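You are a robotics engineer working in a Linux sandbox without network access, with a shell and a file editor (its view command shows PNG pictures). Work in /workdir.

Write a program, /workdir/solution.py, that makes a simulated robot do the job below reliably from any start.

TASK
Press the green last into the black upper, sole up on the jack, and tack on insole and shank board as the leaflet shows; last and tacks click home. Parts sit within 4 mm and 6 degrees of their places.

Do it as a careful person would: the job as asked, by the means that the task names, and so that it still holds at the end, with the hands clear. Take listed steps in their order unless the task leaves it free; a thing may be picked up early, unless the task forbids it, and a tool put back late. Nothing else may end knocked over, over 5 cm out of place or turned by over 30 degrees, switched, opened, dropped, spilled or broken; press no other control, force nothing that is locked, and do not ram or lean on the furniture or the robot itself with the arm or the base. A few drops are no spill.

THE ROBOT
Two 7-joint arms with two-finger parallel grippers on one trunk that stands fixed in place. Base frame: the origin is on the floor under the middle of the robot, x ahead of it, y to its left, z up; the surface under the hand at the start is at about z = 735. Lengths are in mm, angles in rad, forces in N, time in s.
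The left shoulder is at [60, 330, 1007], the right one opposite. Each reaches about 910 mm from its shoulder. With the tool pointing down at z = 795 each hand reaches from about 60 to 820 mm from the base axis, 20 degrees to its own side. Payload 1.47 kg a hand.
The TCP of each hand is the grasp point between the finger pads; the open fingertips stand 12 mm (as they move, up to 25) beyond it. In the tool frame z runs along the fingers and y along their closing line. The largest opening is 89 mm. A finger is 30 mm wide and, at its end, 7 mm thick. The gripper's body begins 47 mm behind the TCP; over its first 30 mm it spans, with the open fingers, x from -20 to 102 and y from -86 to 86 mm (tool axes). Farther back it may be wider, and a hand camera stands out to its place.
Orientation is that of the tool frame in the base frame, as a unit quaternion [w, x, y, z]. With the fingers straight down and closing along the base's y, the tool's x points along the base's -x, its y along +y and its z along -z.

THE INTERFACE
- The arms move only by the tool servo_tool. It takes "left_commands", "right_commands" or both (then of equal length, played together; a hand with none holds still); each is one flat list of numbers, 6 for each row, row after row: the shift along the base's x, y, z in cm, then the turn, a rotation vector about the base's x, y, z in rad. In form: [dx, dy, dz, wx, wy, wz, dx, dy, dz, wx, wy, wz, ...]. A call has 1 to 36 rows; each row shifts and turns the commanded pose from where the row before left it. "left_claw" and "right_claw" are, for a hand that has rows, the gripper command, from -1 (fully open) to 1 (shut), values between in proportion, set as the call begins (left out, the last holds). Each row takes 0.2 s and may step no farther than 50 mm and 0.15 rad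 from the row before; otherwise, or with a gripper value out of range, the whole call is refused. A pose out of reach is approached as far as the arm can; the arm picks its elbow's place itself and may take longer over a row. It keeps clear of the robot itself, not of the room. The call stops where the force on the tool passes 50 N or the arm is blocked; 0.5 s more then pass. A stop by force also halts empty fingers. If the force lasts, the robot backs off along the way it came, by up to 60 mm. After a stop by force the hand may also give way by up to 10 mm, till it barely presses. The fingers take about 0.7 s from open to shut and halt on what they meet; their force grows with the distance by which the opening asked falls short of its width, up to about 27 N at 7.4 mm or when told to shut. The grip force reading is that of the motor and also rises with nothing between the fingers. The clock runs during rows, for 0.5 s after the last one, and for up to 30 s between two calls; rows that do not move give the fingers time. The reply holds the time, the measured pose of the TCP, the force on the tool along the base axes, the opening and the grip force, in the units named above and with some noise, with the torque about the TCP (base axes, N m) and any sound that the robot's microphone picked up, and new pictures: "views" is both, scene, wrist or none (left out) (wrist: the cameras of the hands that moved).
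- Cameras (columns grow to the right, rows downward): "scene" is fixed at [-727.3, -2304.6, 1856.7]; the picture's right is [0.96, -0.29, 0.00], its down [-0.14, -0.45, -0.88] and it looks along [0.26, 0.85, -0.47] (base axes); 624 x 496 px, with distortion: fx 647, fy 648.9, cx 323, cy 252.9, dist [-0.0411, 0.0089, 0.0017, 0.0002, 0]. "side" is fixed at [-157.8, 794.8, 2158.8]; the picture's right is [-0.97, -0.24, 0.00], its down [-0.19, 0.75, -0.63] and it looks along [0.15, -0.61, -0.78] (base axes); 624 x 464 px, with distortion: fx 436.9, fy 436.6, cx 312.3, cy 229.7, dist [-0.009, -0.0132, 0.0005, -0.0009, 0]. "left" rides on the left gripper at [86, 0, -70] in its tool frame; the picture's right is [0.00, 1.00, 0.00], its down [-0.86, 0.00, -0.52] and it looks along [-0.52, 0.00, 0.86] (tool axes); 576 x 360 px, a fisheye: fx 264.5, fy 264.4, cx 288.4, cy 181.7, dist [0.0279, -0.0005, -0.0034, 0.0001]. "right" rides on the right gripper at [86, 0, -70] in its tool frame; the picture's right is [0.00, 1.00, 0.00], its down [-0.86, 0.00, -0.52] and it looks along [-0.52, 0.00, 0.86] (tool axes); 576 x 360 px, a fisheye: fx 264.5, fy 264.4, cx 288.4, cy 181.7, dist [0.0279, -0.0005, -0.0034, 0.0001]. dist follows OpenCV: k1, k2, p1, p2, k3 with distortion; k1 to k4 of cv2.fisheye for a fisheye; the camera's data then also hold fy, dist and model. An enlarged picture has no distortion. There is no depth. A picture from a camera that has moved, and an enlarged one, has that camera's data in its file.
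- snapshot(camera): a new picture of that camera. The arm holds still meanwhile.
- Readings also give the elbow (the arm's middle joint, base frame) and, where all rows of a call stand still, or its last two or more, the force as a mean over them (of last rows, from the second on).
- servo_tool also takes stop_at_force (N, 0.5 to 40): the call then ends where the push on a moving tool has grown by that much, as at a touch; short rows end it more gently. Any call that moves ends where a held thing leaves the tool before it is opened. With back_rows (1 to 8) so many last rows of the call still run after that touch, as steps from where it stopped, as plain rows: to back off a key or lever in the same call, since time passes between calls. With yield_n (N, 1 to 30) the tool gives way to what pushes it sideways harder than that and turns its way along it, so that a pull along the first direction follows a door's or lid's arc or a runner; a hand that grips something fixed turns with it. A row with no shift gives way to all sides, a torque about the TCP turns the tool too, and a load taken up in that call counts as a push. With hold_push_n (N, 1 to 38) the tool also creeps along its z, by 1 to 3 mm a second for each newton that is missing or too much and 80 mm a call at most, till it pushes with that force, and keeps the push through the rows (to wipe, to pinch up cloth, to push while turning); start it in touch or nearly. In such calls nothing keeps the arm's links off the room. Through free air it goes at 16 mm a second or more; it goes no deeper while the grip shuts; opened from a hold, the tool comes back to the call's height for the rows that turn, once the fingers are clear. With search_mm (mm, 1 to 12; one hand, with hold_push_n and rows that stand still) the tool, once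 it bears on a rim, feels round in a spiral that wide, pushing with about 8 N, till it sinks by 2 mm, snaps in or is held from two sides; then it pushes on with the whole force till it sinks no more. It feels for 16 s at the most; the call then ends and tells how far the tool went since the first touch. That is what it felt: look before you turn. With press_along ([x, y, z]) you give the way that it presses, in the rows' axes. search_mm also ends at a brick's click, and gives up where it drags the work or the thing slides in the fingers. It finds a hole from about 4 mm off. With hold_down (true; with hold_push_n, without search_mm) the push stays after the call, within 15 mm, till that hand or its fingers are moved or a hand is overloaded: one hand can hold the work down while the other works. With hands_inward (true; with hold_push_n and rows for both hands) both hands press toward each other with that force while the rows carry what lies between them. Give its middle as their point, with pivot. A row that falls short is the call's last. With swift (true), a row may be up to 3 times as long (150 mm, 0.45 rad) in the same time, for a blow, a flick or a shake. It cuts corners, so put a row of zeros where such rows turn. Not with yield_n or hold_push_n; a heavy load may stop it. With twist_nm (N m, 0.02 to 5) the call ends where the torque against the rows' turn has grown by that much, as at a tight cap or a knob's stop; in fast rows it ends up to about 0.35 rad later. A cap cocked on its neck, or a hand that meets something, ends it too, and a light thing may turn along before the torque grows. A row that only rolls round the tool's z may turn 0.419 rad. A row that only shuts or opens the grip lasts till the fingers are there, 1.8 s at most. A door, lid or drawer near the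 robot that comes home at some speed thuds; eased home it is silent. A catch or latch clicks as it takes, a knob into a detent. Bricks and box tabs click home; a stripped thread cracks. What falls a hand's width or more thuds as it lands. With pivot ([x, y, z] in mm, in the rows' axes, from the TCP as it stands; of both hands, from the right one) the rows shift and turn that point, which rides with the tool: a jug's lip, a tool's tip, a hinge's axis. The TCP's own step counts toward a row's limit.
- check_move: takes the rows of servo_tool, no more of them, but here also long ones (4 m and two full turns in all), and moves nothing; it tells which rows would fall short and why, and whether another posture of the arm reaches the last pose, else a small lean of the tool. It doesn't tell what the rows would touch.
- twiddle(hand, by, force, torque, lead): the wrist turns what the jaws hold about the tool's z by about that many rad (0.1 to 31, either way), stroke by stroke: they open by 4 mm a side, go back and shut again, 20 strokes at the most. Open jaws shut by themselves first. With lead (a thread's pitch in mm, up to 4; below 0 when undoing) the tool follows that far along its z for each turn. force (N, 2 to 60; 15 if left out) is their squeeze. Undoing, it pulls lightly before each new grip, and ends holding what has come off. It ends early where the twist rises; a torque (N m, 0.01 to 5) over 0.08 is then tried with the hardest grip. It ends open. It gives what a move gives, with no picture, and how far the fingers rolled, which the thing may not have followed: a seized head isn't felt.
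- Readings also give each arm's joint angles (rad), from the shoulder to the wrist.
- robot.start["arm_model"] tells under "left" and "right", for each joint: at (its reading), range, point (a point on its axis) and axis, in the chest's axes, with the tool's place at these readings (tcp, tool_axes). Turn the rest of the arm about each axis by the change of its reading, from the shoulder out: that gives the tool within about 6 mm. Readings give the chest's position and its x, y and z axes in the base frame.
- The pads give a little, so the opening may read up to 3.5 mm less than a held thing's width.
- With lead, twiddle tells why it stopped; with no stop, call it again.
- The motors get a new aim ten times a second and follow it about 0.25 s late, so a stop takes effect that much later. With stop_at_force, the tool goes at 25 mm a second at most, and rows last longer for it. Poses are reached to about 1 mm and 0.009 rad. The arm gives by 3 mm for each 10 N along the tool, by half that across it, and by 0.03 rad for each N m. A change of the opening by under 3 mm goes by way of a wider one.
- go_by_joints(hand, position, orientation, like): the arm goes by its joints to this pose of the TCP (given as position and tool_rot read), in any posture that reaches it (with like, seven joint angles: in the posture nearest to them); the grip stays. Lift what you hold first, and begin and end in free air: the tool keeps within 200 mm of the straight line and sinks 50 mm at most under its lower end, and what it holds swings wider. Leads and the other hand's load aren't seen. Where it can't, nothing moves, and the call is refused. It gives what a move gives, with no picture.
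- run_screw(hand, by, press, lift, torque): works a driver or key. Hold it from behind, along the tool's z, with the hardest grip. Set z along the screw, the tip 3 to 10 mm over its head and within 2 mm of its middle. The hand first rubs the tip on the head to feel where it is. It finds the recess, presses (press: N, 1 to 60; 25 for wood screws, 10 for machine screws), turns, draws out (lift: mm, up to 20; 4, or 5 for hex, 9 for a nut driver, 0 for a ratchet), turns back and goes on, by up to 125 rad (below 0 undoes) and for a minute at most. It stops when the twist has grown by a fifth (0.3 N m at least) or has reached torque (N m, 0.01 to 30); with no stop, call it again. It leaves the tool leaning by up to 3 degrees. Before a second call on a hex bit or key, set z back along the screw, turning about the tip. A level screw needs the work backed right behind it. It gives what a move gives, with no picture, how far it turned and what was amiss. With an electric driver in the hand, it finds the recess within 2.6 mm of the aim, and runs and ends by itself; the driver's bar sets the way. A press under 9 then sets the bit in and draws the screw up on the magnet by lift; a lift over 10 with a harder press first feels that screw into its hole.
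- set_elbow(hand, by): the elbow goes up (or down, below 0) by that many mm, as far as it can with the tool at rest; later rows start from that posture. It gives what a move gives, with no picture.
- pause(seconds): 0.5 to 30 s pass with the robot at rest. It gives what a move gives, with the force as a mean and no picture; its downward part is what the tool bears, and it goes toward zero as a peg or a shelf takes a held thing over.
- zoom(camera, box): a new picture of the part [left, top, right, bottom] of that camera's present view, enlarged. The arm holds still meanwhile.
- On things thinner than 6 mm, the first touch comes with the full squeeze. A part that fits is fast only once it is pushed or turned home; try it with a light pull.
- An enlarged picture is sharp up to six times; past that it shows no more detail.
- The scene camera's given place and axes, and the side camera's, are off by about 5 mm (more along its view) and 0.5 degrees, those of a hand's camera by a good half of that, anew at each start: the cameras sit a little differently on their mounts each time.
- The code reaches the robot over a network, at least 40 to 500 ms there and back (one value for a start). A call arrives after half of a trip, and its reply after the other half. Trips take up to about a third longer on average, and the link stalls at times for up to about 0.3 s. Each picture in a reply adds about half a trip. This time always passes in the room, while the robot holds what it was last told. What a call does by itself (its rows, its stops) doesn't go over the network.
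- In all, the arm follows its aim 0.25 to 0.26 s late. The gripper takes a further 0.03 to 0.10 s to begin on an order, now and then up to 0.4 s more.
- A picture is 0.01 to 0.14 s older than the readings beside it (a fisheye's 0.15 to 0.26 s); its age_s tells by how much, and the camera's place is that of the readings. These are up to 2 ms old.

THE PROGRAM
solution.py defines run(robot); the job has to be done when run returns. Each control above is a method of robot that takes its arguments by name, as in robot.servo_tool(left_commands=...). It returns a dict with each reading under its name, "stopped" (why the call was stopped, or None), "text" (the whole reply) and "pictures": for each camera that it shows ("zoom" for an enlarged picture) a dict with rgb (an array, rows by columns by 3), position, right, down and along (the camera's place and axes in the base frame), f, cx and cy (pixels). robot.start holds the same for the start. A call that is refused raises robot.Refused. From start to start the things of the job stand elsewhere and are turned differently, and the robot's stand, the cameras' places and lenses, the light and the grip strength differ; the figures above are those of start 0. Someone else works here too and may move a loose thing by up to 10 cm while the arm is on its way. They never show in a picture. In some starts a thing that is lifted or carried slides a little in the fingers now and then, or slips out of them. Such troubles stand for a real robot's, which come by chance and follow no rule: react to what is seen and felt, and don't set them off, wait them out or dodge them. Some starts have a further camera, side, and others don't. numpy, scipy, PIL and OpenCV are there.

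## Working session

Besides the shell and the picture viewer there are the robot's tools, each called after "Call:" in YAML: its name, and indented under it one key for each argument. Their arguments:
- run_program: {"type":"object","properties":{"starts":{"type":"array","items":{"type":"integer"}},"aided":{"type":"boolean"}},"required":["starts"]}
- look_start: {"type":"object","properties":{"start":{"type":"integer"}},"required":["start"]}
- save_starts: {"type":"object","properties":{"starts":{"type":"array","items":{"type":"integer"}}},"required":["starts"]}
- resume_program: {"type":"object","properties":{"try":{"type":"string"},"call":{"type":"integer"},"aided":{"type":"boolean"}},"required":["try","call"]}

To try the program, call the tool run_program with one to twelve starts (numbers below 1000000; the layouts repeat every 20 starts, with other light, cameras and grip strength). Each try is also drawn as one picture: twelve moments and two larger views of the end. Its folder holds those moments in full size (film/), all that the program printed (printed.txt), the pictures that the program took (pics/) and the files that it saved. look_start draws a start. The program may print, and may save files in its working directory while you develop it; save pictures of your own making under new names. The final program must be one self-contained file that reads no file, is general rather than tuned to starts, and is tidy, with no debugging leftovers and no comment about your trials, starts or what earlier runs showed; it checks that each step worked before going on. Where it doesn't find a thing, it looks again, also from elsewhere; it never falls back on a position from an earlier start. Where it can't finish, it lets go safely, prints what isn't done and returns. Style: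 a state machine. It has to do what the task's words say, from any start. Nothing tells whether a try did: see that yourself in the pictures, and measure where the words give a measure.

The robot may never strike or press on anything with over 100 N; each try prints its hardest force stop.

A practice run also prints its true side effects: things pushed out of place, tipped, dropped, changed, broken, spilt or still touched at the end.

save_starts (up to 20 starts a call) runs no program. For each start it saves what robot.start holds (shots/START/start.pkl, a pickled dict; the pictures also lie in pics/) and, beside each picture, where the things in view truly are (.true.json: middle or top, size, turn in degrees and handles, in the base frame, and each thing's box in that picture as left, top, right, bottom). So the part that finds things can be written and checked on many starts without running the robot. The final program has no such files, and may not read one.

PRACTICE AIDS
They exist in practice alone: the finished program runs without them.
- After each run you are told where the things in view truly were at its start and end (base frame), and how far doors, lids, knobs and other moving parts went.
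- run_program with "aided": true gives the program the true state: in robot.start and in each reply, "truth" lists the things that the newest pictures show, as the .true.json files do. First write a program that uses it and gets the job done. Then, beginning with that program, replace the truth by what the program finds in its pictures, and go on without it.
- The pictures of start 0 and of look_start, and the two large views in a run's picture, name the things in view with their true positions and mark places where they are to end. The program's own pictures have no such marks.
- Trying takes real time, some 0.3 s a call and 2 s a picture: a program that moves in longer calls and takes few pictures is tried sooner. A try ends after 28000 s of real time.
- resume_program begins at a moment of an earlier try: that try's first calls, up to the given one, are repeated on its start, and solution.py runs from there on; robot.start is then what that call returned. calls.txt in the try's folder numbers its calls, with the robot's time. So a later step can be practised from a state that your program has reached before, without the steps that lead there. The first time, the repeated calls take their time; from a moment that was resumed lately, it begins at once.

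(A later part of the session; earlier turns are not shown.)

```bash
cd /workdir && sed -n 420,790p src/40_job*
```

```text
        pose = self.find_sheet(sheet, arm)
        tool = pose @ Pose([sheet.GRIP, sheet.centre, tip_reach(sheet.width) - THICK - 2.5], DOWNWARD)
        if self.room_for(tool, sheet.width + 16, pose.p[2] - THICK) < 1:
            raise Trouble(f"the fingers cannot get at the {sheet.name}")
        arm.claw(sheet.width + 16)
        arm.travel(tool.shifted(60 * Z))
        if arm.feel(tool.shifted(14 * Z), 5, step=15):
            raise Trouble(f"the hand met something on its way to the {sheet.name}")
        if find_hole(arm.picture(pose.p, 22), pose.p, 3) is None:
            raise Trouble(f"the {sheet.name} has been moved")
        if not arm.feel(tool, 2, step=3):
            arm.trim(tool)
        elif arm.pose.p[2] > tool.p[2] + 4:
            raise Trouble(f"the fingers met something on their way to the {sheet.name}")
        arm.take(sheet, pose, sheet.width - 5)
        arm.rise(30, step=10)
        arm.rise(max(40, self.seat.p[2] + 60 - arm.pose.p[2] + tip_reach(arm.gap)), step=30)
        return State.LAY_SHEET

    def lay_sheet(self):
        """Brings the sheet's holes over those of the last and lets go, the fingertips just clear of the shoe."""
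        sheet, arm, goal = self.part, self.holder, self.seat @ self.part.on_seat
        held = arm.grip.held
        arm.carry(goal.shifted(45 * Z) @ held.inv)
        arm.other.aim(goal @ [-10, 0, 0], 260, arm.other.beside(55))
        arm.glide(goal.shifted(16 * Z) @ held.inv, step=15)
        for leeway in (12, 3, 3, 3):
            pose = arm.pose @ held
            sightings = sight_holes([arm.other.picture(pose @ [-10, 0, 0], 105)], pose, sheet.holes, leeway)
            for hole in sheet.holes[:2]:
                sightings += sight_holes([arm.picture(pose @ hole, 16 + leeway)], pose, [hole], leeway)
            pose = fit_holes(sightings, pose, 3, rise=2, tilt=2)
            if pose is None:
                raise Trouble(f"the {sheet.name} cannot be made out in the hand")
            held = arm.pose.inv @ pose
            if leeway < 12 and np.linalg.norm((pose @ sheet.holes - goal @ sheet.holes)[:, :2], axis=1).max() < 0.7:
                break
            arm.trim(goal.shifted(4 * Z) @ held.inv)
        arm.release(arm.gap + 3)
        arm.claw(arm.gap + 9)
        arm.rise(60)
        arm.claw(OPEN)
        return State.CHECK_SHEET

    def check_sheet(self):
        sheet, goal = self.part, self.seat @ self.part.on_seat
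        self.press_home(self.seat)
        pose = self.measure_holes(sheet.holes, goal)
        if pose is None:
            raise Trouble(f"the holes of the {sheet.name} do not show where they should")
        miss = np.linalg.norm((pose @ sheet.holes - goal @ sheet.holes)[:, :2], axis=1).max()
        if miss > 2.5:
            self.seen[sheet] = pose
            raise Trouble(f"the {sheet.name} lies {miss:.1f} mm off")
        return self.finished()

    # -- tacks

    def driven(self, spot):
        heads = [self.seat @ tack.hole + HEAD / 2 * Z for tack in TACKS if tack not in self.todo]
        return any(np.linalg.norm(head - spot) < 11 for head in heads)

    def by_jack(self, spots, margin=0):
        return self.blocks["plate"][0].distance(np.atleast_2d(spots)) < 40 + margin

    def loose_heads(self):
        """The spots that may be loose tacks; while the jack is being cleared, only those close to it."""
        return [p for p in self.heads if not self.driven(p) and (self.part is not STRAYS or self.by_jack(p))]

    def measure_tack(self, arm, spot, plan):
        """The pose of a loose tack from the present view and from its least screened sides; or None."""
        def screened(azimuth):
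            return plan.screen(azimuth) + plan.screen(azimuth + 180) / 2 + abs(azimuth - 120 * arm.side) / 1000

        views = [arm.picture(spot, 42)]
        for azimuth in sorted(range(-180, 180, 45), key=screened)[:5]:
            if arm.aim(spot, 230, [(30, azimuth)]):
                views.append(arm.picture(spot, 48))
                for earlier in views[:-1]:
                    tack = fit_tack([earlier, views[-1]], spot, 22)
                    if tack is not None and not self.driven(tack @ SPOOL.middle):
                        return tack
        return None

    def find_tack(self):
        """Looks closely at one spot: first from above, which also shows what stands round the tack."""
        if not self.views:
            self.look_round()
        if not self.loose_heads():
            if self.part is STRAYS:
                return self.finished()
            raise Trouble("no loose tack is in sight")
        spot = self.loose_heads()[0]
        self.heads = [p for p in self.heads if p is not spot]
        self.blocks.pop("relief", None)
        for arm in self.cell.nearer(spot):
            arm.other.park()
            arm.claw(OPEN)
            if arm.aim(spot, 230, ABOVE):
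                break
        else:
            return State.FIND_TACK
        wide = arm.picture(spot, 135)
        head = find_head(wide, spot, 70)
        if head is None:
            return State.FIND_TACK
        spot = wide.on_plane(head[0], spot)
        if angle(wide.pose.p - spot, Z) > 8 and arm.aim(spot, 230, ABOVE):
            wide = arm.picture(spot, 135)
        plan = Plan([wide], np.r_[spot[:2], BENCH], 130, 0.6)
        tack = self.measure_tack(arm, spot, plan)
        if tack is None:
            return State.FIND_TACK
        floor = (tack @ SPOOL.middle)[2] - FLANGE
        if floor < BENCH + 4:
            floor, self.blocks["relief"] = BENCH, plan.relief(wide, tack, on_mat=True)
        elif self.blocks["plate"][0].distance(tack.p[None])[0] < 10:
            floor = BENCH + PLATE if floor < BENCH + 30 else floor
        elif floor < BENCH + 30 and not stands(tack):
            self.blocks["relief"] = plan.relief(wide, tack, on_mat=False)
        self.tack = tack, floor
        return State.PICK_TACK

    def room_for(self, tool, opening, floor=BENCH, without=()):
        """How far the hand stays from everything but the floor under its fingertips."""
        points = tool @ hand_points(int(opening))
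        without += tuple(name for name, over in (("bench", -9), ("plate", 9), ("shoe", 99)) if floor > BENCH + over)
        room = self.cell.distance(points[points[:, 2] < floor + 26], without).min()
        return room if room < 1 else self.cell.distance(points, without).min()

    def choose_way(self, tack, floor):
        """The best grip for which there is room, with the arm for it and its posture over the tack; or None.

        After troubles the choice is a little random, so that the same one is not made over and over.
        """
        def cost(way):
            chance = np.random.rand() * self.troubles[self.part] / 3
            return way.cost - 10 * (way.ready and self.part is not STRAYS) + chance

        best = np.inf, None
        onward = [self.jack @ SEAT_ON_JACK @ Pose(self.part.hole + 35 * Z, DOWNWARD)] if stands(tack) else []
        for least, way in sorted(((cost(way), way) for way in tack_ways(tack, floor)), key=first):
            if least >= best[0]:
                break
            room = self.room_for(way.tool, way.opening, floor)
            room = room if room < 1.2 else min(room, self.room_for(way.tool, way.width, floor) + 0.5, 4)
            if room >= 1.2 and least + 4 - room < best[0]:
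                found = self.hover(way.tool, *onward) or self.hover(way.tool)
                best = (least + 4 - room, (way, *found)) if found else best
        return best[1]

    def hover(self, *tools):
        """An arm that can be at these poses and above them, with its posture over the first; or None."""
        for arm in self.cell.nearer(tools[0].p):
            postures = [arm.posture(tool.shifted(70 * Z)) for tool in tools]
            if all(joints is not None and arm.follow([tool], joints) for tool, joints in zip(tools, postures)):
                return arm, postures[0]
        return None

    def pick_tack(self):
        """Takes the tack so that it can be driven or, failing that, so that it can be laid somewhere better."""
        tack, floor = self.tack
        choice, middle = self.choose_way(tack, floor), tack @ SPOOL.middle
        if choice is None:
            raise Trouble("the fingers cannot get at the tack")
        way, arm, joints = choice
        arm.other.park()
        arm.claw(way.opening)
        arm.travel(way.tool.shifted(70 * Z), joints)
        arm.glide(way.tool.shifted(26 * Z), step=15)
        arm.trim(way.tool.shifted(26 * Z))
        sight = np.linspace(middle, arm.pose @ CAMERA.p, 40)[3:]
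        if self.cell.distance(sight, ["bench", "shoe"]).min() > 1 and not find_head(arm.picture(middle, 25), middle, 6):
            raise Trouble("the tack has been moved")
        self.blocks.pop("relief", None)
        if stands(tack):
            arm.feel(way.tool, 2, step=3)
        elif arm.feel(way.tool.shifted(-2.5 * Z), 2, step=3):
            arm.rise(0.5 + tip_reach(way.width) - tip_reach(way.opening))
        if arm.pose.p[2] > way.tool.p[2] + 4.5:
            raise Trouble("the fingers met something on their way to the tack")
        arm.take(self.part, tack, 0)
        if way.ready:
            arm.grip.held.p[1] = 0
        arm.rise(30, step=10)
        self.heads = [p for p in self.heads if np.linalg.norm((p - middle)[:2]) > 14]
        if self.part is STRAYS or not way.ready:
            return State.MOVE_TACK
        arm.rise(90)
        return State.DRIVE_TACK

    def bare_spots(self, near):
        """Places on the mat for a tack, best first: roomy, back from the edges, in easy reach and near to a point."""
        room = ndimage.distance_transform_edt(self.plan.mat) * self.plan.grain
        spots, room = self.plan.points[room > 22] + FLANGE * Z, room[room > 22]
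        room = np.minimum(room, self.cell.distance(spots, ["bench"]) - 10)
        room = np.minimum(room, cdist(spots, self.heads + [near]).min(1) - 15)
        far = np.maximum(np.abs(np.linalg.norm(spots[:, :2], axis=1) - 540) - 180, 0)
        mat = self.plan.points[self.plan.mat]
        inside = np.minimum(spots[:, 0] - np.percentile(mat[:, 0], 0.5), np.percentile(mat[:, 1], 99.5) - spots[:, 1])
        worth = np.minimum(room, 42) + np.minimum(inside, 80) / 4 - np.linalg.norm(spots - near, axis=1) / 30 - far / 6
        worth[(room < 22) | self.by_jack(spots, 8)] = -np.inf
        while np.isfinite(worth).any():
            spot = spots[worth.argmax()]
            worth[np.linalg.norm(spots - spot, axis=1) < 25] = -np.inf
            yield spot

    def move_tack(self):
        """Lays the tack on a bare part of the bench, turned so that it can be taken ready for driving."""
        arm = self.holder
        held, source = arm.grip.held, arm.grip.source
        for spot, yaw in itertools.product(itertools.islice(self.bare_spots(source.p), 60), (180, 135, 225, 90, 270)):
            tack = tack_pose(spot, turn(Z, yaw) @ X)
            R = turn(Z, yaw - heading(source.R[:, 0])) @ (source @ held.inv).R
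            tool = Pose(np.r_[(tack.p - R @ held.p)[:2], BENCH - (arm.skin(1) @ R[2]).min()], R)
            again = next(tack_ways(tack, BENCH)).tool
            if (min(self.room_for(tool, arm.gap + 14), self.room_for(again, 26, without=(UPPER, LAST))) > 8
                    and arm.posture(tool) is not None and arm.reaches(tool.shifted(50 * Z), 10) is not None
                    and self.hover(again)):
                break
        else:
            raise Trouble("there is no bare place for the tack")
        arm.carry_low(tool.shifted(50 * Z))
        arm.glide(tool.shifted(20 * Z), step=20)
        arm.set_down(tool.shifted(-3 * Z), arm.gap + 14)
        self.heads.insert(0, spot)
        self.troubles[self.part] += 0.5
        return State.FIND_TACK if self.troubles[self.part] < PATIENCE else State.GIVE_UP

    def drive_tack(self):
        """Brings the pin over its hole, as both cameras see them, and pushes the tack home."""
        arm, expected = self.holder, self.seat @ self.part.hole
        held, hole, aim = arm.grip.held, expected, expected
        upright = held.R[2, 0] > 0.7

        def over(spot, height):
            return Pose(spot + height * Z - R @ (held @ (PIN * X)), R)

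        arm.other.park()
        for azimuth in arm.side * (np.array([0, 20, -20, 40, -40]) + (20 if upright else 90)):
            R = pin_down(held, azimuth)
            joints = arm.reaches(over(hole, 50), 12)
            if joints is not None and arm.follow([over(hole, -PIN)], joints):
                break
        else:
            raise Trouble("the hand cannot get over the hole")
        arm.carry(over(hole, 50), joints)
        sides = [sorted((azimuth + by, azimuth - by), key=lambda a: np.cos(np.radians(a))) for by in (115, 135, 90, 60)]
        arm.glide(over(hole, 18), step=15)
        if not arm.other.aim(hole + 10 * Z, 210, [(tilt, a) for tilt in (60, 50) for pair in sides for a in pair]):
            raise Trouble("the other camera cannot get a view of the hole")
        arm.feel(over(hole, 7), 2, step=3)
        for _ in range(5):
            views = [arm.picture(hole + 12 * Z, 24), arm.other.picture(hole + 12 * Z, 26)]
            held = fit_held_tack(views, arm.pose, held)
            pixels = {view: find_hole(view, hole, 4.5) for view in views}
            views = [view for view in views if pixels[view] is not None]
            if held is None or not views:
                raise Trouble("the pin or its hole cannot be made out")
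            hole = triangulate(views, map(pixels.get, views), hole)
            aim = hole + np.clip((expected - hole) / 2, -0.8, 0.8) * [1, 1, 0]
            askew = angle(arm.pose.R @ held.R[:, 0], -Z)
            if askew > 20:
                raise Trouble("the tack has turned in the fingers")
            if askew < 6 and np.linalg.norm((arm.pose @ held @ (PIN * X) - aim)[:2]) < 0.7:
                break
            R = R if askew < 6 else pin_down(held, azimuth)
            arm.trim(over(aim, 6))
        self.sink(arm, arm.pose.shifted((over(aim, -PIN).p[2] - arm.pose.p[2]) * Z), heading(expected - hole))
        self.seat = self.seat.shifted((arm.pose @ held @ (PIN * X) - expected) * [1, 1, 0])
        arm.release(28)
        arm.glide(arm.pose @ Pose(-45 * Z), step=15)
        arm.rise(50)
        self.blocks[self.part] = [Block(Pose(hole), (-7, 7), (-7, 7), (0, 18))]
        return State.PRESS_TACK

    def sink(self, arm, home, toward):
        """Pushes the tack down to its home. Where the pin is stopped it feels for the hole round about."""
        ring = [turn(Z, toward + by) @ X * 1.7 for by in (0, 60, -60, 120, -120, 180)]
        for shift in ring + [0 * X]:
            arm.feel(arm.pose.shifted((home.p[2] - 2 - arm.pose.p[2]) * Z), 4, step=2.5)
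            short = arm.pose.p[2] - home.p[2]
            if short < 5:
                return arm.press(arm.pose.shifted(-(short + 7) * Z), self.latches)
            arm.rise(3)
            arm.trim(home.shifted(shift + (short + 3) * Z))
        raise Trouble("the pin does not find its hole")

    def misplaced(self, tacks):
        """Those of these tacks whose heads are not seen sitting on their sheet."""
        arm = self.worker
        arm.other.park()
        views = arm.look(self.seat @ [-10, 0, 10], 115, 240, ABOVE, arm.beside(45))
        arm.park()

        def sits(middle):
            heads = [find_head(view, middle, 14) for view in views]
            if len(views) < 2 or not all(heads):
                return False
            return np.linalg.norm(triangulate(views, map(first, heads), middle) - middle) < 5

        return [tack for tack in tacks if not sits(self.seat @ tack.hole + HEAD / 2 * Z)]

    def press_tack(self):
        """A tack that has clicked is home. One that has not is pressed on its head and then looked at."""
        self.press_home(self.seat)
        if self.cell.clicks < self.latches and self.misplaced([self.part]):
            del self.blocks[self.part]
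            raise Trouble(f"the {self.part.name} has not gone home")
        return self.finished()

    # -- the end

    def inspect(self):
        """Sees that the tacks' heads sit on their sheets, and takes the hands away."""
        self.press_home(self.seat)
        misplaced = self.misplaced(TACKS)
        if misplaced and self.cell.clicks < self.latches:
            self.todo = misplaced
            raise Trouble("a tack has come out")
        seated = len(TACKS) - len(misplaced)
        print(f"{self.cell.clicks} of {self.latches} clicks heard, {seated} tacks seen in their places")
        return State.DONE

    def recover(self):
        """Draws the hands back. A hand that still holds its part tries again; otherwise the part is looked for anew."""
        self.troubles[self.part] += 1
        self.blocks.pop("relief", None)
        if self.troubles[self.part] > PATIENCE or self.cell.reply["time_s"] > LATEST:
            return State.GIVE_UP
        for arm in self.cell.arms:
            if not arm.grip or not arm.holds():
                arm.withdraw()
        arm = self.holder
        if arm is None:
            self.views, self.seen = [], {}
            return State.CHECK_JACK if isinstance(self.part, Shoe) else State.NEXT
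        with contextlib.suppress(Trouble):
            arm.rise(40)
        arm.other.park()
        if isinstance(self.part, Shoe):
            return self.with_shoe(arm)
        return State.LAY_SHEET if isinstance(self.part, Sheet) else State.MOVE_TACK

    def give_up(self):
        """Says what is left, puts down what is held and takes the hands away."""
        print("not done:", ", ".join(part.name for part in self.todo) or "the last look")
        for arm in self.cell.arms:
            if arm.grip:
                R = frame(arm.pose.R[:, 0], -Z) if arm.pose.R[2, 2] < -0.5 else DOWNWARD
                level = BENCH - (arm.skin(1) @ R[2]).min()
                spots = itertools.chain([arm.grip.source.p], self.bare_spots(arm.pose.p))
                tools = (Pose([x, y, level], R) for x, y, _ in spots)
                with contextlib.suppress(Trouble, StopIteration):
                    tool = next(tool for tool in tools if arm.reaches(tool.shifted(45 * Z), 15) is not None)
                    arm.travel(tool.shifted(120 * Z))
                    arm.set_down(tool.shifted(-5 * Z), OPEN)
                arm.release(OPEN)
            with contextlib.suppress(Trouble):
                arm.park()
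        return State.DONE


def run(robot):
    Job(robot).run()
```

```bash
cd /workdir && cat src/22b* src/35_cell* src/30_arm*
```

```text
# ---------------------------------------------------------------- obstacles


class Block:
    """A box in the room. Its back may lean: the front face then slopes away by so much per mm of height."""

    def __init__(self, pose, x, y, z, lean=0.0):
        self.inv, self.lean = pose.inv, lean
        self.low, self.high = np.array([x, y, z], float).T

    def distance(self, points):
        q = self.inv @ points
        out = np.maximum(self.low - q, q - self.high)
        if self.lean:
            slope = (self.low[0] + self.lean * (q[:, 2] - self.low[2]) - q[:, 0]) / np.hypot(1, self.lean)
            out[:, 0] = np.maximum(out[:, 0], slope)
        return np.linalg.norm(np.maximum(out, 0), axis=1) + np.minimum(out.max(1), 0)

    def shades(self, point):
        """Whether a point is under the block or behind it."""
        behind, left, _ = self.inv @ point - self.low
        return behind > 0 and -behind / 2 < left < self.high[1] - self.low[1] + behind / 2


class Prism:
    """Whatever stands, up to some height, on the marked cells of a square grid round the pose."""

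    def __init__(self, pose, marked, grain, height):
        self.inv, self.grain, self.height = pose.inv, grain, height
        self.field = grain * (ndimage.distance_transform_edt(~marked) - ndimage.distance_transform_edt(marked))

    def distance(self, points):
        q, half = self.inv @ points, len(self.field) // 2
        cells = np.clip(q[:, :2] / self.grain, -half, half)
        aside = ndimage.map_coordinates(self.field, cells.T + half, order=1, mode="nearest")
        out = np.c_[aside + np.linalg.norm(q[:, :2] - cells * self.grain, axis=1), q[:, 2] - self.height]
        return np.linalg.norm(np.maximum(out, 0), axis=1) + np.minimum(out.max(1), 0)


class Cell:
    """The robot, its latest readings, what is known of the room, and how many things have clicked home and stayed."""

    def __init__(self, robot):
        self.robot, self.reply = robot, dict(robot.start)
        self.clicks, self.still = 0, True
        self.left, self.right = Arm(self, "left"), Arm(self, "right")
        self.arms = self.left, self.right
        self.blocks = {"mast": [Block(Pose(), (-145, -85), (-30, 30), (0, 1600))]}

    def call(self, control, **arguments):
        try:
            reply = getattr(self.robot, control)(**arguments)
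        except self.robot.Refused as refusal:
            raise Refusal(f"{control} was refused: {refusal}") from refusal
        self.reply.update(reply)
        self.still = control in ("pause", "zoom", "snapshot")
        sounds = " ".join(line for line in reply["text"].splitlines() if line.startswith("heard"))
        self.clicks += sounds.count("snap") + sounds.count("click") - sounds.count("pop")
        return reply

    def distance(self, points, without=()):
        blocks = [block for name, group in self.blocks.items() if name not in without for block in group]
        return np.min([block.distance(points) for block in blocks], axis=0)

    def nearer(self, point):
        """Both arms, the one on the point's side first."""
        return self.arms if point[1] > 60 else self.arms[::-1]


# ---------------------------------------------------------------- the arms


class Trouble(Exception):
    """A step did not go as it should; the state machine decides what to do about it."""


class Refusal(Trouble):
    """The robot would not make a move."""


class Arm:
    REST = np.array([0, 0, 0, 1.5, 0, 1.2, 0])

    def __init__(self, cell, name):
        self.cell, self.name = cell, name
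        start = cell.robot.start
        model = start["arm_model"][name]
        chest = Pose(start["chest position"], np.transpose(start["chest axes"]))
        self.zero, (self.low, self.high) = np.array(model["at"]), np.transpose(model["range"])
        self.pivots, self.axes = chest @ model["point"], unit(np.array(model["axis"]) @ chest.R.T)
        self.tool = chest @ Pose(model["tcp"], Rotation.from_matrix(np.transpose(model["tool_axes"])).as_matrix())
        self.cross = np.array([np.cross(np.eye(3), a) for a in self.axes])
        self.side = 1 if name == "left" else -1
        self.lens = start["pictures"].get(name)
        self.mount, self.mat = Pose(), None
        self.grip, self.asked = None, OPEN

    def reading(self, key):
        return np.array(self.cell.reply[f"{self.name}_{key}"], float)

    @property
    def pose(self):
        return Pose(self.reading("position"), Rotation.from_quat(np.roll(self.reading("tool_rot"), -1)).as_matrix())

    @property
    def joints(self):
        return self.reading("joint angles")

    @property
    def gap(self):
        return float(self.reading("finger_gap"))

    @property
    def other(self):
        return self.cell.left if self is self.cell.right else self.cell.right

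    # -- kinematics

    def forward(self, joints):
        by = (joints - self.zero)[:, None, None]
        turns = np.eye(3) + np.sin(by) * self.cross + (1 - np.cos(by)) * self.cross @ self.cross
        R, t, pivots, axes = np.eye(3), np.zeros(3), np.zeros((7, 3)), np.zeros((7, 3))
        for i in range(7):
            pivots[i], axes[i] = R @ self.pivots[i] + t, R @ self.axes[i]
            R = R @ turns[i]
            t = pivots[i] - R @ self.pivots[i]
        return Pose(R @ self.tool.p + t, R @ self.tool.R), pivots, axes

    def inverse(self, goal, joints, settle=0):
        """Joint angles for a pose, found from the given ones; for some steps they are drawn toward a tidy posture."""
        for step in range(settle + 20):
            pose, pivots, axes = self.forward(joints)
            miss = np.r_[(goal.p - pose.p) / 300, rotvec(goal.R @ pose.R.T)]
            if step >= settle and np.abs(miss).max() < 2e-3:
                return joints
            J = np.vstack([np.cross(axes, pose.p - pivots).T / 300, axes.T])
            inverse = J.T @ np.linalg.inv(J @ J.T + 1e-3 * np.eye(6))
            move = inverse @ miss
            if step < settle:
                pull = (self.REST - joints) * [0.3, 0.1, 0.5, 0, 0.15, 0.1, 0.1]
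                move += pull - inverse @ J @ pull
            joints = np.clip(joints + move * min(1, 0.5 / np.abs(move).max()), self.low + 0.05, self.high - 0.05)
        return None

    def ease(self, joints):
        """How far (rad) a posture is from the joints' stops, a straight arm and a straight wrist."""
        return min((joints - self.low).min(), (self.high - joints).min(), joints[3] - 0.3, joints[5] - 0.15)

    def posture(self, goal):
        """An easy posture for the pose, elbow up, or None."""
        out = goal.p - 200 * goal.R[:, 2] - self.pivots[0]
        sign = self.axes[0][2]
        swing = np.arctan2(out[1], out[0])
        level = turn(Z, -np.degrees(swing)) @ goal.R
        for roll in (0.0, 1.0):
            seed = self.REST + [sign * swing, 0, 0, 0.5, roll * sign * np.sign(level[1, 2]) * 1.4, 0, 0]
            tool = self.forward(seed)[0]
            about = rotvec(goal.R @ tool.R.T) @ self.forward(seed)[2][6]
            seed[6] = np.clip(about, -2.8, 2.8)
            joints = self.inverse(goal, seed, settle=14)
            if joints is not None and self.ease(joints) > 0.12:
                return joints
        return None

    def follow(self, poses, joints):
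        """The postures along a line of poses, or None where the arm cannot follow it with ease."""
        path = []
        for pose in poses:
            joints = self.inverse(pose, joints)
            if joints is None or self.ease(joints) < 0.04:
                return None
            path.append(joints)
        return path

    # -- clearance

    def links(self, joints):
        """Balls (middles, radii) that stand for the arm from the shoulder to the gripper's body."""
        pose, pivots, _ = self.forward(joints)
        spine = [pivots[1], pivots[3], pivots[4], pivots[6], pose.p - 125 * pose.R[:, 2]]
        middles = np.concatenate([np.linspace(a, b, n) for a, b, n in zip(spine, spine[1:], (5, 8, 3, 2))])
        return middles, np.r_[np.full(5, 70), np.linspace(70, 55, 8), np.full(3, 52), 48, 45]

    def clearance(self, joints):
        """The least distance from the arm, the hand and its load to the room and the other arm."""
        pose = self.forward(joints)[0]
        points = pose @ self.skin(3)
        middles, radii = self.links(joints)
        everything, size = np.vstack([points, middles]), np.r_[np.zeros(len(points)), radii]
        theirs, their_size = self.other.balls()
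        apart = cdist(everything, theirs) - their_size - size[:, None]
        return float(min((self.cell.distance(everything) - size).min(), apart.min()))

    def skin(self, every):
        """Some of the points on the hand and on what it holds, in the tool frame."""
        points = hand_points(int(self.gap))[::every]
        return np.vstack([points, self.grip.held @ self.grip.part.points]) if self.grip else points

    def balls(self):
        middles, radii = self.links(self.joints)
        points = self.pose @ self.skin(4)[::3]
        return np.vstack([middles, points]), np.r_[radii, np.full(len(points), 8.0)]

    # -- motion

    def line(self, goal, start=None, step=40.0, swing=0.13):
        start = start or self.pose
        shift, about = goal.p - start.p, rotvec(goal.R @ start.R.T)
        count = int(np.ceil(max(np.linalg.norm(shift) / step, np.linalg.norm(about) / swing, 1)))
        shares = np.arange(1, count + 1) / count
        if count > 3:
            shares = np.cumsum(np.r_[0.3, 0.7, np.ones(count - 2), 0.7, 0.3]) / count
        return [start.nudged(s * np.r_[shift, about]) for s in shares]

    def servo(self, rows, **options):
        return self.cell.call("servo_tool", **{f"{self.name}_commands": np.ravel(rows).tolist()}, **options)

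    def play(self, poses, **options):
        """Sends the poses as rows. Returns why the arm was stopped, or None."""
        rows = [np.r_[(b.p - a.p) / 10, rotvec(b.R @ a.R.T)] for a, b in zip([self.pose] + poses, poses)]
        for i in range(0, len(rows), 36):
            reply = self.servo(rows[i:i + 36], **options)
            if reply["stopped"]:
                return reply["stopped"]
        return None

    def glide(self, goal, step=40.0, swing=0.13):
        """A straight move through free air."""
        stopped = self.play(self.line(goal, step=step, swing=swing))
        if stopped or self.pose.off(goal)[0] > 8:
            raise Trouble(f"the {self.name} arm did not get where it should ({stopped})")

    def feel(self, goal, force, step=5.0):
        """A slow straight move that ends at a touch. Returns whether it did."""
        stopped = self.play(self.line(goal, step=step), stop_at_force=force)
        if self.grip and not self.holds():
            raise Trouble(f"the {self.grip.part.name} has left the {self.name} hand")
        if not stopped and self.pose.off(goal)[0] > 3:  # it still pushes, with too little force for a stop
            self.play([self.pose.shifted(self.pose.p - goal.p)])
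            return True
        return stopped is not None

    def trim(self, goal):
        """Takes out the millimetre by which a move falls short."""
        if max(self.pose.off(goal)) > 3:
            self.glide(goal, step=8, swing=0.04)
        for _ in range(3):
            far, turned = self.pose.off(goal)
            if far < 0.55 and turned < 0.4:
                break
            self.play([self.pose.nudged(0.6 * np.r_[goal.p - self.pose.p, rotvec(goal.R @ self.pose.R.T)])])

    def rise(self, by, step=20.0):
        """Goes straight up; at the end of its reach the arm draws in as well."""
        goal = self.pose.shifted(by * Z)
        if by > 35 and not self.follow([goal], self.joints):
            goal = goal.shifted(by / 2 * unit((self.pivots[0] - goal.p) * [1, 1, 0]))
        self.glide(goal, step=step)

    def claw(self, gap):
        """Opens or shuts the fingers to this gap; 0 is the full squeeze."""
        gap = min(float(gap), OPEN)
        if gap != self.asked:
            self.asked = gap
            self.servo(np.zeros(6), **{f"{self.name}_claw": 1 - 2 * gap / OPEN})

    def holds(self):
        return self.gap > self.asked + 2.5

    def take(self, part, pose, gap, source=None):
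        """Shuts the fingers on a part that has this pose."""
        self.claw(gap)
        if not self.holds():
            raise Trouble(f"the {self.name} hand did not get hold of the {part.name}")
        self.grip = Grip(part, self.pose.inv @ pose, source or pose)

    def release(self, gap):
        self.grip = None
        self.claw(gap)

    def set_down(self, lowest, gap):
        if self.feel(lowest, 2, step=4):
            self.rise(0.5)
        self.release(gap)
        self.rise(90)

    def withdraw(self):
        """Lets go and backs out along the fingers, if they may be close to something."""
        self.release(max(self.gap, self.asked) + 12)
        if self.clearance(self.joints) < 30:
            self.play(self.line(self.pose @ Pose(-80 * Z), step=20))

    def press(self, goal, clicks):
        """Pushes toward the goal, harder each time, till so many things have clicked home."""
        for force in (5, 10, 16, 24):
            if self.cell.clicks >= clicks or not self.feel(goal, force, step=3 if force > 5 else 5):
                break

    def route(self, goal, joints, margin):
        """Postures from here to the goal whose connections keep clear: direct, or by way of drawn-back ones."""
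        here = self.joints
        least = min(margin, self.clearance(here) - 1, self.clearance(joints) - 1)

        def free(a, b):
            count = int(np.abs(b - a).max() / 0.09) + 2
            floor = min(self.forward(a)[0].p[2], self.forward(b)[0].p[2]) - 45
            return all(self.forward(q)[0].p[2] > floor and self.clearance(q) > least for q in np.linspace(a, b, count))

        def drawn_back(pose, start):
            shifts = 60 * Z, [-30, 0, 130], [-80, 0, 200], -80 * pose.R[:, 2], [0, 110 * self.side, 60]
            postures = (self.inverse(pose.shifted(shift), start) for shift in shifts)
            return [start] + [q for q in postures if q is not None and free(start, q)]

        if free(here, joints):
            return [joints]
        outs, ins, home = drawn_back(self.pose, here), drawn_back(goal, joints), self.posture(self.home)
        chains = itertools.chain(
            ([a, b] for a, b in itertools.product(outs, ins) if free(a, b)),
            ([a, home, b] for a in outs if free(a, home) for b in ins if free(home, b)))
        chain = next(chains, None)
        return chain and [q for q in chain if q is not here and q is not joints] + [joints]

    def travel(self, goal, joints=None):
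        """A long move, by the joints, that keeps clear of the room and the other arm."""
        joints = self.posture(goal) if joints is None else joints
        free = joints is not None and self.clearance(joints) > -4
        route = free and (self.route(goal, joints, 20) or self.route(goal, joints, 8))
        if not route:
            raise Trouble(f"the {self.name} arm has no way to {np.round(goal.p)}")
        for q in route:
            self.leap(q, goal if q is joints else None)

    def leap(self, joints, pose=None, splits=2):
        """One move by the joints, or several shorter ones if the robot finds no way for it."""
        pose = pose or self.forward(joints)[0]
        try:
            reply = self.cell.call("go_by_joints", hand=self.name, position=pose.p.tolist(), like=joints.tolist(),
                                   orientation=np.roll(Rotation.from_matrix(pose.R).as_quat(), 1).tolist())
        except Refusal:
            if not splits:
                raise
            self.leap((self.joints + joints) / 2, None, splits - 1)
            self.leap(joints, pose, splits - 1)
        else:
            if reply["stopped"] or self.pose.off(pose)[0] > 10:
                raise Trouble(f"the {self.name} arm was stopped on its way ({reply['stopped']})")

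    def sweep(self, goal, joints):
        """Poses along the straight line to the goal, which turn as the hand would on its way to this posture."""
        count = int(max(self.pose.off(goal)[0] / 25, np.abs(joints - self.joints).sum() / 0.13)) + 2
        places, postures = np.linspace(self.pose.p, goal.p, count), np.linspace(self.joints, joints, count)
        return [Pose(p, self.forward(q)[0].R) for p, q in zip(places[1:-1], postures[1:-1])] + [goal]

    def straight_way(self, goal, joints):
        """Poses along the straight line to the goal, if the arm can follow them and keeps clear; else None."""
        for poses in [self.line(goal, step=25, swing=0.1)] + ([] if joints is None else [self.sweep(goal, joints)]):
            path = self.follow(poses, self.joints)
            room = path and self.ease(path[-1]) > 0.12 and [self.clearance(q) for q in [self.joints] + path]
            if room and min(room) > min(20.0, room[0] - 1, room[-1] - 1):
                return poses
        return None

    def carry(self, goal, joints=None):
        """A long move with a load: straight and smooth if that is free, else by the joints."""
        joints = self.posture(goal) if joints is None else joints
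        stopped = self.play(self.straight_way(goal, joints) or [])
        if stopped:
            raise Trouble(f"the {self.name} arm was stopped on its way ({stopped})")
        if max(self.pose.off(goal)) > 6:
            self.travel(goal, joints)

    def carry_low(self, goal):
        """Brings the load to the goal, or over it, at the lowest level that is free: so it cannot fall far."""
        for _ in range(4):
            self.rise(max(goal.p[2] - self.pose.p[2], 25))
            over = goal.shifted((self.pose.p[2] - goal.p[2]) * Z)
            if self.straight_way(over, self.posture(over)):
                return self.carry(over)
        return self.carry(goal)

    def reaches(self, goal, margin=-np.inf):
        """The posture for a pose, if the arm can take it up with this much room round it; else None."""
        joints = self.posture(goal)
        return joints if joints is not None and self.clearance(joints) > margin else None

    @property
    def home(self):
        return Pose([360, 1.15 * self.pivots[0][1], 1060], DOWNWARD)

    def park(self):
        if self.pose.off(self.home)[0] > 20:
            if not self.other.grip and not self.route(self.home, self.posture(self.home), 20):
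                with contextlib.suppress(Trouble):
                    self.other.travel(self.other.home)
            self.travel(self.home)

    # -- the hand's camera

    def picture(self, target, radius):
        """An enlarged picture of a ball round the target."""
        if not self.cell.still:
            self.cell.call("pause", seconds=0.5)
        self.lens = self.lens or self.cell.call("snapshot", camera=self.name)["pictures"][self.name]
        whole = View(self.lens, self.pose @ CAMERA, self.mount)
        half = int(np.clip(radius * whole.scale(target), 24, 175))
        u, v = (int(c) for c in np.clip(whole.project(target), half, np.array(whole.rgb.shape[1::-1]) - half))
        reply = self.cell.call("zoom", camera=self.name, box=[u - half, v - half, u + half, v + half])
        hands = [self.pose @ solid for solid in in_the_way(self.gap)]
        hands += [self.other.pose @ solid for solid in hand_solids(self.other.gap)]
        return View(reply["pictures"]["zoom"], self.pose @ CAMERA, self.mount, self.mat, hands)

    def aim(self, target, distance, directions, rolls=(0, 45, -45, 90, -90, 135, -135, 180)):
        """Brings the camera so far from the target, in the first of the directions that can be taken up.

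        A direction is a tilt from straight above and the azimuth toward which it tilts. Returns whether it could.
        """
        for (tilt, azimuth), roll in itertools.product(directions, rolls):
            R = turn(turn(Z, azimuth) @ Y, tilt) @ turn(Z, roll) @ DOWNWARD @ turn(Y, CAMERA_TILT)
            pose = Pose(target - R @ (CAMERA.p + distance * CAMERA.R[:, 2]), R)
            joints = self.reaches(pose, 22.0)
            if joints is not None and self.route(pose, joints, 20.0):
                with contextlib.suppress(Refusal):
                    self.travel(pose, joints)
                    return True
        return False

    def beside(self, tilt):
        """Directions from the arm's own side, with about this tilt."""
        return [(tilt + by, azimuth * self.side) for azimuth in (90, 120, 150) for by in (0, -12, 12) if tilt + by < 85]

    def look(self, target, radius, distance, *choices):
        """One picture for each list of directions from which the camera can see the target; at least one."""
        views = [self.picture(target, radius) for directions in choices if self.aim(target, distance, directions)]
        if not views:
            raise Trouble(f"the {self.name} camera cannot get a view of {np.round(target)}")
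        return views
```

```bash
cd /workdir && cat tmp/t9.py; cat dev/fake.py; cat dev/base.py; cat dev/ed.py; cat dev/build.sh; sed -n 60,184p src/21_sight.py
```

```text
exec(open('/workdir/dev/base.py').read())
V=pviews('038_start214'); ims=[]
for wide,close in (((92,95,98,102,105,108),(112,115,118)),((150,153,156,160,163,166),(170,173,176)),((196,199,202,206,209,212),(216,219,222)),((265,268,271,275,278,281),(285,288,291)),((305,308,311,315,318,321),(325,328,331))):
    for n in wide[3:]: V[n].mat=V['right']
    found=sorted([UPPER.pattern.search(V[n],V[n].on_plane(V[n].centre,BENCH*Z),320) for n in wide],key=first,reverse=True)
    print([(round(s,2),ps(p)) for s,p in found[:4]])
    rough=found[0][1]; views=[V[n] for n in close]; near=np.r_[rough.p[:2],BENCH+40]
    att=[turn(Z, heading(rough.R[:, 0]) + yaw) for yaw in (0, 15, -15, 180, 195, 165)]
    fits=fit_loose_shoe(UPPER,views,near,att),fit_shape(UPPER.solid,views,rough,[8,8,8,6,6,6])
    s2,r2=UPPER.pattern.search(views[0],rough.p,50)
    fits+=(fit_shape(UPPER.solid,views,r2,[8,8,8,6,6,6]),fit_shape(UPPER.solid,views,r2,[8,8,.5,.5,.5,6]),fit_shape(UPPER.solid,views,rough,[8,8,.5,.5,.5,6]))
    fits+=(fit_shape(UPPER.solid,views,max(fits[:2],key=first)[1],[8,8,8,6,6,6]),)
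    print('  close search',round(s2,2),ps(r2))
    for a,p in fits: print('   ',round(a,2),ps(p))
# offline: restore a Job from a snapshot with a kinematic fake robot
exec(open('/workdir/dev/base.py').read())
import zlib,re
_d=open('/workdir/dev/dbg.py').read()
exec(_d[_d.index('def _dec'):_d.index('def _wrap')])
class Fake:
    class Refused(Exception): pass
    def __init__(s,start): s.start=load('/workdir/shots/%d/start.pkl'%(start%20)); s.verbose=False
    def put(s,arm,q,pose=None):
        P=pose or arm.forward(q)[0]
        r={arm.name+'_position':P.p,arm.name+'_tool_rot':np.roll(Rotation.from_matrix(P.R).as_quat(),1),arm.name+'_joint angles':q,'stopped':None,'text':''}
        s.cell.reply.update(r); return r
    def go_by_joints(s,hand,position,orientation,like):
        if s.verbose: print('  go',hand,np.round(position),np.round(like,2))
        return s.put(getattr(s.cell,hand),np.array(like),Pose(position,qR(orientation)))
    def pause(s,seconds): return {'stopped':None,'text':''}
    def servo_tool(s,**k):
        for arm in s.cell.arms:
            if arm.name+'_commands' in k:
                P,q=arm.pose,arm.joints
                for row in np.reshape(k[arm.name+'_commands'],(-1,6)):
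                    P=P.nudged(np.r_[row[:3]*10,row[3:]]); q2=arm.inverse(P,q)
                    if q2 is None: print('  servo cannot follow',P.p); break
                    q=q2
                r=s.put(arm,q,P)
                if arm.name+'_claw' in k: r[arm.name+'_finger_gap']=(1-k[arm.name+'_claw'])*OPEN/2
        return r
def restore(run,n,start='*'):
    f=glob.glob('/workdir/runs/%03d_start%s/s%04d.bin'%(run,start,n))[0]
    rb=Fake(int(re.search(r'start(\d+)',f).group(1))); job=Job(rb); rb.cell=job.cell
    st=_dec(pickle.loads(zlib.decompress(open(f,'rb').read())),job)
    for k in('todo','uncalibrated','rounds','heads','seen','jack','seat','tack'): setattr(job,k,st.get(k,0))
    job.blocks.update(st['blocks']); job.blocks.pop('trunk',0); job.blocks.update(jack_blocks(job.jack))
    for a,(m,g,k) in zip(job.cell.arms,st['arms']):
        a.mount,a.grip,a.asked=m,g,k; rb.put(a,a.posture(a.home),a.home)
    for a,e in zip(job.cell.arms,st.get('readings',[])):
        rb.put(a,e[0],e[1]); job.cell.reply[a.name+'_finger_gap']=e[2]
    P=Plan.__new__(Plan); P.middle=np.array([560,0,BENCH]); P.grain=4.; P.points=level_grid(P.middle,620,4.); P.mat=np.unpackbits(st['mat'])[:311*311].reshape(311,311)>0
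    job.plan=P
    return job
def why(arm,q):
    pose=arm.forward(q)[0]; pts=pose@arm.skin(3); m,r=arm.links(q)
    E,S=np.vstack([pts,m]),np.r_[np.zeros(len(pts)),r]; out={}
    for k,g in arm.cell.blocks.items():
        d=np.min([b.distance(E) for b in g],axis=0)-S if g else np.array([999]); i=d.argmin(); out[getattr(k,'name',k)]=(round(d.min()),'hand' if i<len(pts) else i-len(pts))
    T,TS=arm.other.balls(); d=cdist(E,T)-TS-S[:,None]; i,j=np.unravel_index(d.argmin(),d.shape); out['other']=(round(d.min()),'hand' if i<len(pts) else i-len(pts),j)
    return {k:v for k,v in out.items() if v[0]<40}
import pickle,glob,json,sys
import numpy as np
np.set_printoptions(precision=2,suppress=True,linewidth=200)
for _f in sorted(glob.glob('/workdir/src/*.py')): exec(compile(open(_f).read(),_f,'exec'))
def load(f): return pickle.load(open(f,'rb'))
def mount6(c): return Pose(c[:3],spin(c[3:6]))
def grid(ims,cols,sc=1,out='/workdir/tmp/m.png'):
    ims=[cv2.resize(i,None,fx=sc,fy=sc,interpolation=cv2.INTER_AREA if sc<1 else cv2.INTER_CUBIC) for i in ims]
    H=max(i.shape[0] for i in ims);W=max(i.shape[1] for i in ims)
    ims=[cv2.copyMakeBorder(i,0,H-i.shape[0],0,W-i.shape[1],0) for i in ims]
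    while len(ims)%cols: ims.append(np.zeros_like(ims[0]))
    cv2.imwrite(out,np.vstack([np.hstack(ims[i:i+cols]) for i in range(0,len(ims),cols)])[...,::-1])
def gam(rgb,g=.7): return (255*(rgb/255.)**g).astype(np.uint8)
def dots(im,uv,col=(255,0,0),r=1):
    for u in np.asarray(uv).reshape(-1,2):
        if np.abs(u).max()<1e4: cv2.circle(im,(int(round(u[0]*16)),int(round(u[1]*16))),int(r*16),col,-1,cv2.LINE_AA,4)
def qR(q): return Rotation.from_quat([q[1],q[2],q[3],q[0]]).as_matrix()
def tool(c,h): return Pose(c[h+'_position'],qR(c[h+'_tool_rot']))
def lv(run,n):
    f=glob.glob('/workdir/runs/%03d_*/v%04d.pkl'%(run,n))[0] if isinstance(run,int) else run
    d=load(f); v=View.__new__(View); v.__dict__.update(d); v.tones=None; v.mat=d.get('mat'); v.rgb=cv2.imdecode(d['rgb'],1); v.given=Pose(*d['given']); v.pose=Pose(*d['pose']); v.hands=[Pose(*v.tools[v.arm][:2])@k for k in in_the_way(v.tools[v.arm][2])] if len(v.hands)==16 else v.hands; return v
def lvs(run,start='*',tag=None):
    V=[lv(f,0) for f in sorted(glob.glob('/workdir/runs/%03d_start%s/v[0-9][0-9][0-9][0-9].pkl'%(run,start)))]
    for a in('left','right'):
        W=[v for v in V if v.arm==a and v.mat is None]
        m=mat_tones(W[:3]) if W else None
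        for v in W: v.mat=m
    return [v for v in V if tag is None or v.tag==tag]
def lab(im,t): im=np.ascontiguousarray(im); cv2.putText(im,str(t),(4,22),0,.8,(255,255,0),2); return im
def ps(P): return '%s r%s'%(P.p.round(1),np.degrees(rotvec(P.R)).round(1))
def psu(P): return '%s r%s'%(P.p.round(1),np.degrees(rotvec(P.R@DOWNWARD)).round(1))
DATA=[(17,1),(17,2),(17,3),(18,0),(18,6),(18,10),(18,15),(18,19),(18,12)]
def TT(v,n,i=0):
    t=v.truth[n][i]; return Pose(t['centre'],turn(Z,t['yaw']))
def cal(r,s,tag=None):
    M=load('/workdir/tmp/mounts.pkl'); V=lvs(r,s,tag)
    for v in V: v.pose=v.given@Pose(*M[r,s,v.arm])
    return V

def T6(t):
    "true tack pose (frame under head, x along pin)"
    e=np.radians(t['tilt']-90); a=np.radians(t['yaw']+90); d=np.array([np.cos(e)*np.cos(a),np.cos(e)*np.sin(a),np.sin(e)])
    return np.array(t['centre'],float),d
def pviews(name):
    "views of a final-build try, by call number (no mount correction)"
    d='/workdir/runs/'+name; Zc=[int(l.split()[0]) for l in open(d+'/calls.txt') if l.split()[3]=='zoom']; V={}
    for n,f in zip(Zc,sorted(glob.glob(d+'/pics/*zoom*.png'))):
        j=json.load(open(f[:-3]+'json')); j['rgb']=np.ascontiguousarray(cv2.imread(f)[...,::-1])
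        P=Pose(j['position'],Rotation.from_matrix(np.c_[j['right'],j['down'],j['along']]).as_matrix())
        V[n]=View(j,P,Pose(),None,[P@CAMERA.inv@k for k in in_the_way(OPEN)]); V[n].n=n
    W=list(V.values()); V['left'],V['right']=mat_tones(W[:3]),mat_tones(W[3:6])
    for v in W: v.mat=V['left']
    return V
def sub(f,a,b,n=1):
    import glob
    f=glob.glob('/workdir/src/%s*'%f)[0] if '/' not in f else f
    s=open(f).read(); assert s.count(a)==n,(f,a,s.count(a)); open(f,'w').write(s.replace(a,b))
def cut(f,a,b,new=''):
    "replace from a up to (not including) b"
    import glob
    f=glob.glob('/workdir/src/%s*'%f)[0]; s=open(f).read(); assert s.count(a)==1,(a,s.count(a)); i=s.index(a); j=s.index(b,i); open(f,'w').write(s[:i]+new+s[j:])
#!/bin/bash
# build.sh [final | RUN CALL [STATE [STOP]]]
cd /workdir
if [ "$1" = final ]; then python dev/final.py
else cat src/*.py dev/dbg.py > solution.py
  if [ -n "$1" ]; then python - "$@" <<'P' >> solution.py
import sys,glob,base64
a=sys.argv[1:]+['','']; f=glob.glob('/workdir/runs/%s/s%04d.bin'%(a[0],int(a[1])))[0]
print('def run(robot): resume(robot,%r,%d,%r,%r)'%(base64.b64encode(open(f,'rb').read()).decode(),int(a[1]),a[2] or None,a[3] or None))
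P
  fi
fi
python -c "exec(open('/workdir/solution.py').read())" && wc -l solution.py

def lay(view, image, points):
    """What an image of the view's size holds at a grid of points, and which of these are in sight."""
    pixels = np.clip(view.project(points), -10, 5000)
    hidden = cv2.dilate(hidden_by(view, view.hands), disc(4))
    return sample(image, pixels), view.shows(pixels) & (sample(hidden, pixels) == 0)


class Pattern:
    """How a thing looks from above. Each layer has its paints, its height and the outlines that it fills."""

    def __init__(self, *layers):
        self.layers = layers
        self.reach = max(np.linalg.norm(o, axis=1).max() for _, _, outlines in layers for o in outlines) + 12

    @functools.lru_cache(maxsize=None)
    def kernels(self, grain):
        half, kernels = int(self.reach / grain) + 1, []
        for _, _, outlines in self.layers:
            mask = np.zeros((4 * (2 * half + 1),) * 2, np.uint8)
            for outline in outlines:
                cv2.fillPoly(mask, [np.int32(np.round((np.array(outline)[:, ::-1] / grain + half) * 4 + 1.5))], 1)
            ring = cv2.dilate(mask, disc(4 * max(8 / grain, 3))) - mask
            kernel = (mask / mask.sum() - ring / ring.sum()).astype(np.float32) * 8
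            kernels.append(cv2.resize(kernel, (2 * half + 1,) * 2, interpolation=cv2.INTER_AREA))
        return kernels

    def best(self, view, near, span, grain, yaws):
        points = level_grid(near, span + self.reach, grain)
        plans = []
        for paints, height, _ in self.layers:
            image = cv2.GaussianBlur(paint(view, *paints), (0, 0), 0.1 + 0.4 * grain * view.scale(near))
            share, seen = lay(view, image, points + height * Z)
            plans.append(np.float32((2 * share - 1) * seen))
        allowed = np.linalg.norm(points - near, axis=-1) <= span
        found = -1.0, None
        for yaw in yaws:
            score = 0
            for plan, kernel in zip(plans, self.kernels(grain)):
                turned = cv2.warpAffine(kernel, cv2.getRotationMatrix2D((len(kernel) // 2,) * 2, yaw, 1), kernel.shape)
                score = score + cv2.filter2D(plan, -1, turned, borderType=cv2.BORDER_CONSTANT) / len(plans)
            score = np.where(allowed, score, -1)
            if score.max() > found[0]:
                found = float(score.max()), Pose(points[np.unravel_index(score.argmax(), score.shape)], turn(Z, yaw))
        return found

    def search(self, view, near, span, yaw=0.0, swing=180.0):
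        """The best match (0 to 1) and its pose, at the level of the point near and within span of it."""
        score, pose = self.best(view, near, span, 4.0, yaw + np.arange(-swing, swing + 1, 6.0))
        if score < 0.25:
            return score, pose
        return self.best(view, pose.p, 7, 1.0, heading(pose.R[:, 0]) + np.arange(-4, 4.1, 1.0))


def find_hole(view, point, leeway=3.0, radius=2.0):
    """The pixel of the middle of the hole that lies in a level face near the point, or None."""
    grain = radius / 6
    points = level_grid(point, leeway + 3.5 * radius, grain)
    pixels = view.project(points)
    patch = sample(cv2.GaussianBlur(view.rgb, (0, 0), max(0.5, 0.5 * grain * view.scale(point))), pixels)
    contrast = np.linalg.norm(np.log((patch + 8.0) / (cv2.medianBlur(patch, 33) + 8.0)), axis=-1).astype(np.float32)
    away = np.hypot(*np.mgrid[-11:12, -11:12])
    inside, around = away < 5.5, (away > 8) & (away < 11)
    score = cv2.filter2D(np.minimum(contrast, 0.6), -1, inside / inside.sum() - around / around.sum())
    score[(np.linalg.norm(points - point, axis=-1) > leeway) | ~view.shows(pixels, 2 * radius * view.scale(point))] = 0
    if score.max() < 0.2:
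        return None
    middle = points[np.unravel_index(score.argmax(), score.shape)]
    for _ in range(4):
        away = np.linalg.norm(points - middle, axis=-1) / radius
        level = max(np.percentile(contrast[away < 0.7], 20), 0.15)
        weight = np.clip(2 * contrast / level - 0.5, 0, 1) * (away < 1.6) + 1e-9
        middle = (points * weight[..., None]).sum((0, 1)) / weight.sum()
    return view.project(middle) if 0.55 < np.sqrt(weight.sum() / np.pi) / 6 < 1.45 else None


def solve(misses, leeway, slack):
    """The small step, within about the leeway, that makes the misses least; those far over the slack count little."""
    leeway, step = np.array(leeway, float), np.zeros(len(leeway))
    for wide in (30, 10, 5, 3, 2, 2, 2):
        miss = misses(step)
        J = np.column_stack([(misses(step + 1e-5 * e) - miss) / 1e-5 for e in np.eye(len(step))])
        w = 1 / slack**2 / (1 + (miss / slack / wide) ** 2) ** 2
        step = step - np.linalg.solve(J.T * w @ J + np.diag(leeway**-2), J.T * w @ miss + step / leeway**2)
    return step


def hole_misses(sightings, pose, mount=None):
    """How far (mm) a part's holes are from where they were seen. A sighting is a view, a hole and its pixel."""
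    return np.concatenate([(view.project(pose @ hole, mount and view.given @ mount) - pixel) / view.scale(pose.p)
                           for view, hole, pixel in sightings])


def sight_holes(views, pose, holes, leeway):
    found = [(view, hole, find_hole(view, pose @ hole, leeway)) for view in views for hole in holes]
    return [(view, hole, pixel) for view, hole, pixel in found
            if pixel is not None and not hidden_by(view, view.hands)[int(pixel[1]), int(pixel[0])]]


def fit_holes(sightings, pose, least, rise, tilt):
    """The pose that fits the sighted holes, or at least so many of them; or None.

    It may rise (mm) and tilt (degrees) by about so much.
    """
    leeway = np.r_[10, 10, rise, np.radians([tilt, tilt, 10])]
    for count in range(len(sightings), least - 1, -1):
        fits = []
        for some in itertools.combinations(sightings, count):
            fit = pose.nudged(solve(lambda step: hole_misses(some, pose.nudged(step)), leeway, 0.25))
            fits.append((np.abs(hole_misses(some, fit)).max(), fit))
        miss, fit = min(fits, key=first)
        if miss < (1.2 if count == len(sightings) else 0.8):
            return fit
    return None


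def fit_mount(sightings, poses):
    """The correction to a hand camera's given place, from the holes of level parts, and the usual miss."""
    def misses(step):
        mount, moves = Pose().nudged(step[:6]), step[6:].reshape(-1, 4)
        return np.concatenate([hole_misses(seen, pose.nudged(np.r_[move[:3], 0, 0, move[3]]), mount)
                               for seen, pose, move in zip(sightings, poses, moves)])

    step = solve(misses, [4, 4, 8, 0.01, 0.01, 0.01] + [15, 15, 0.5, 0.1] * len(poses), 0.25)
    return Pose().nudged(step[:6]), float(np.percentile(np.abs(misses(step)), 85))
```

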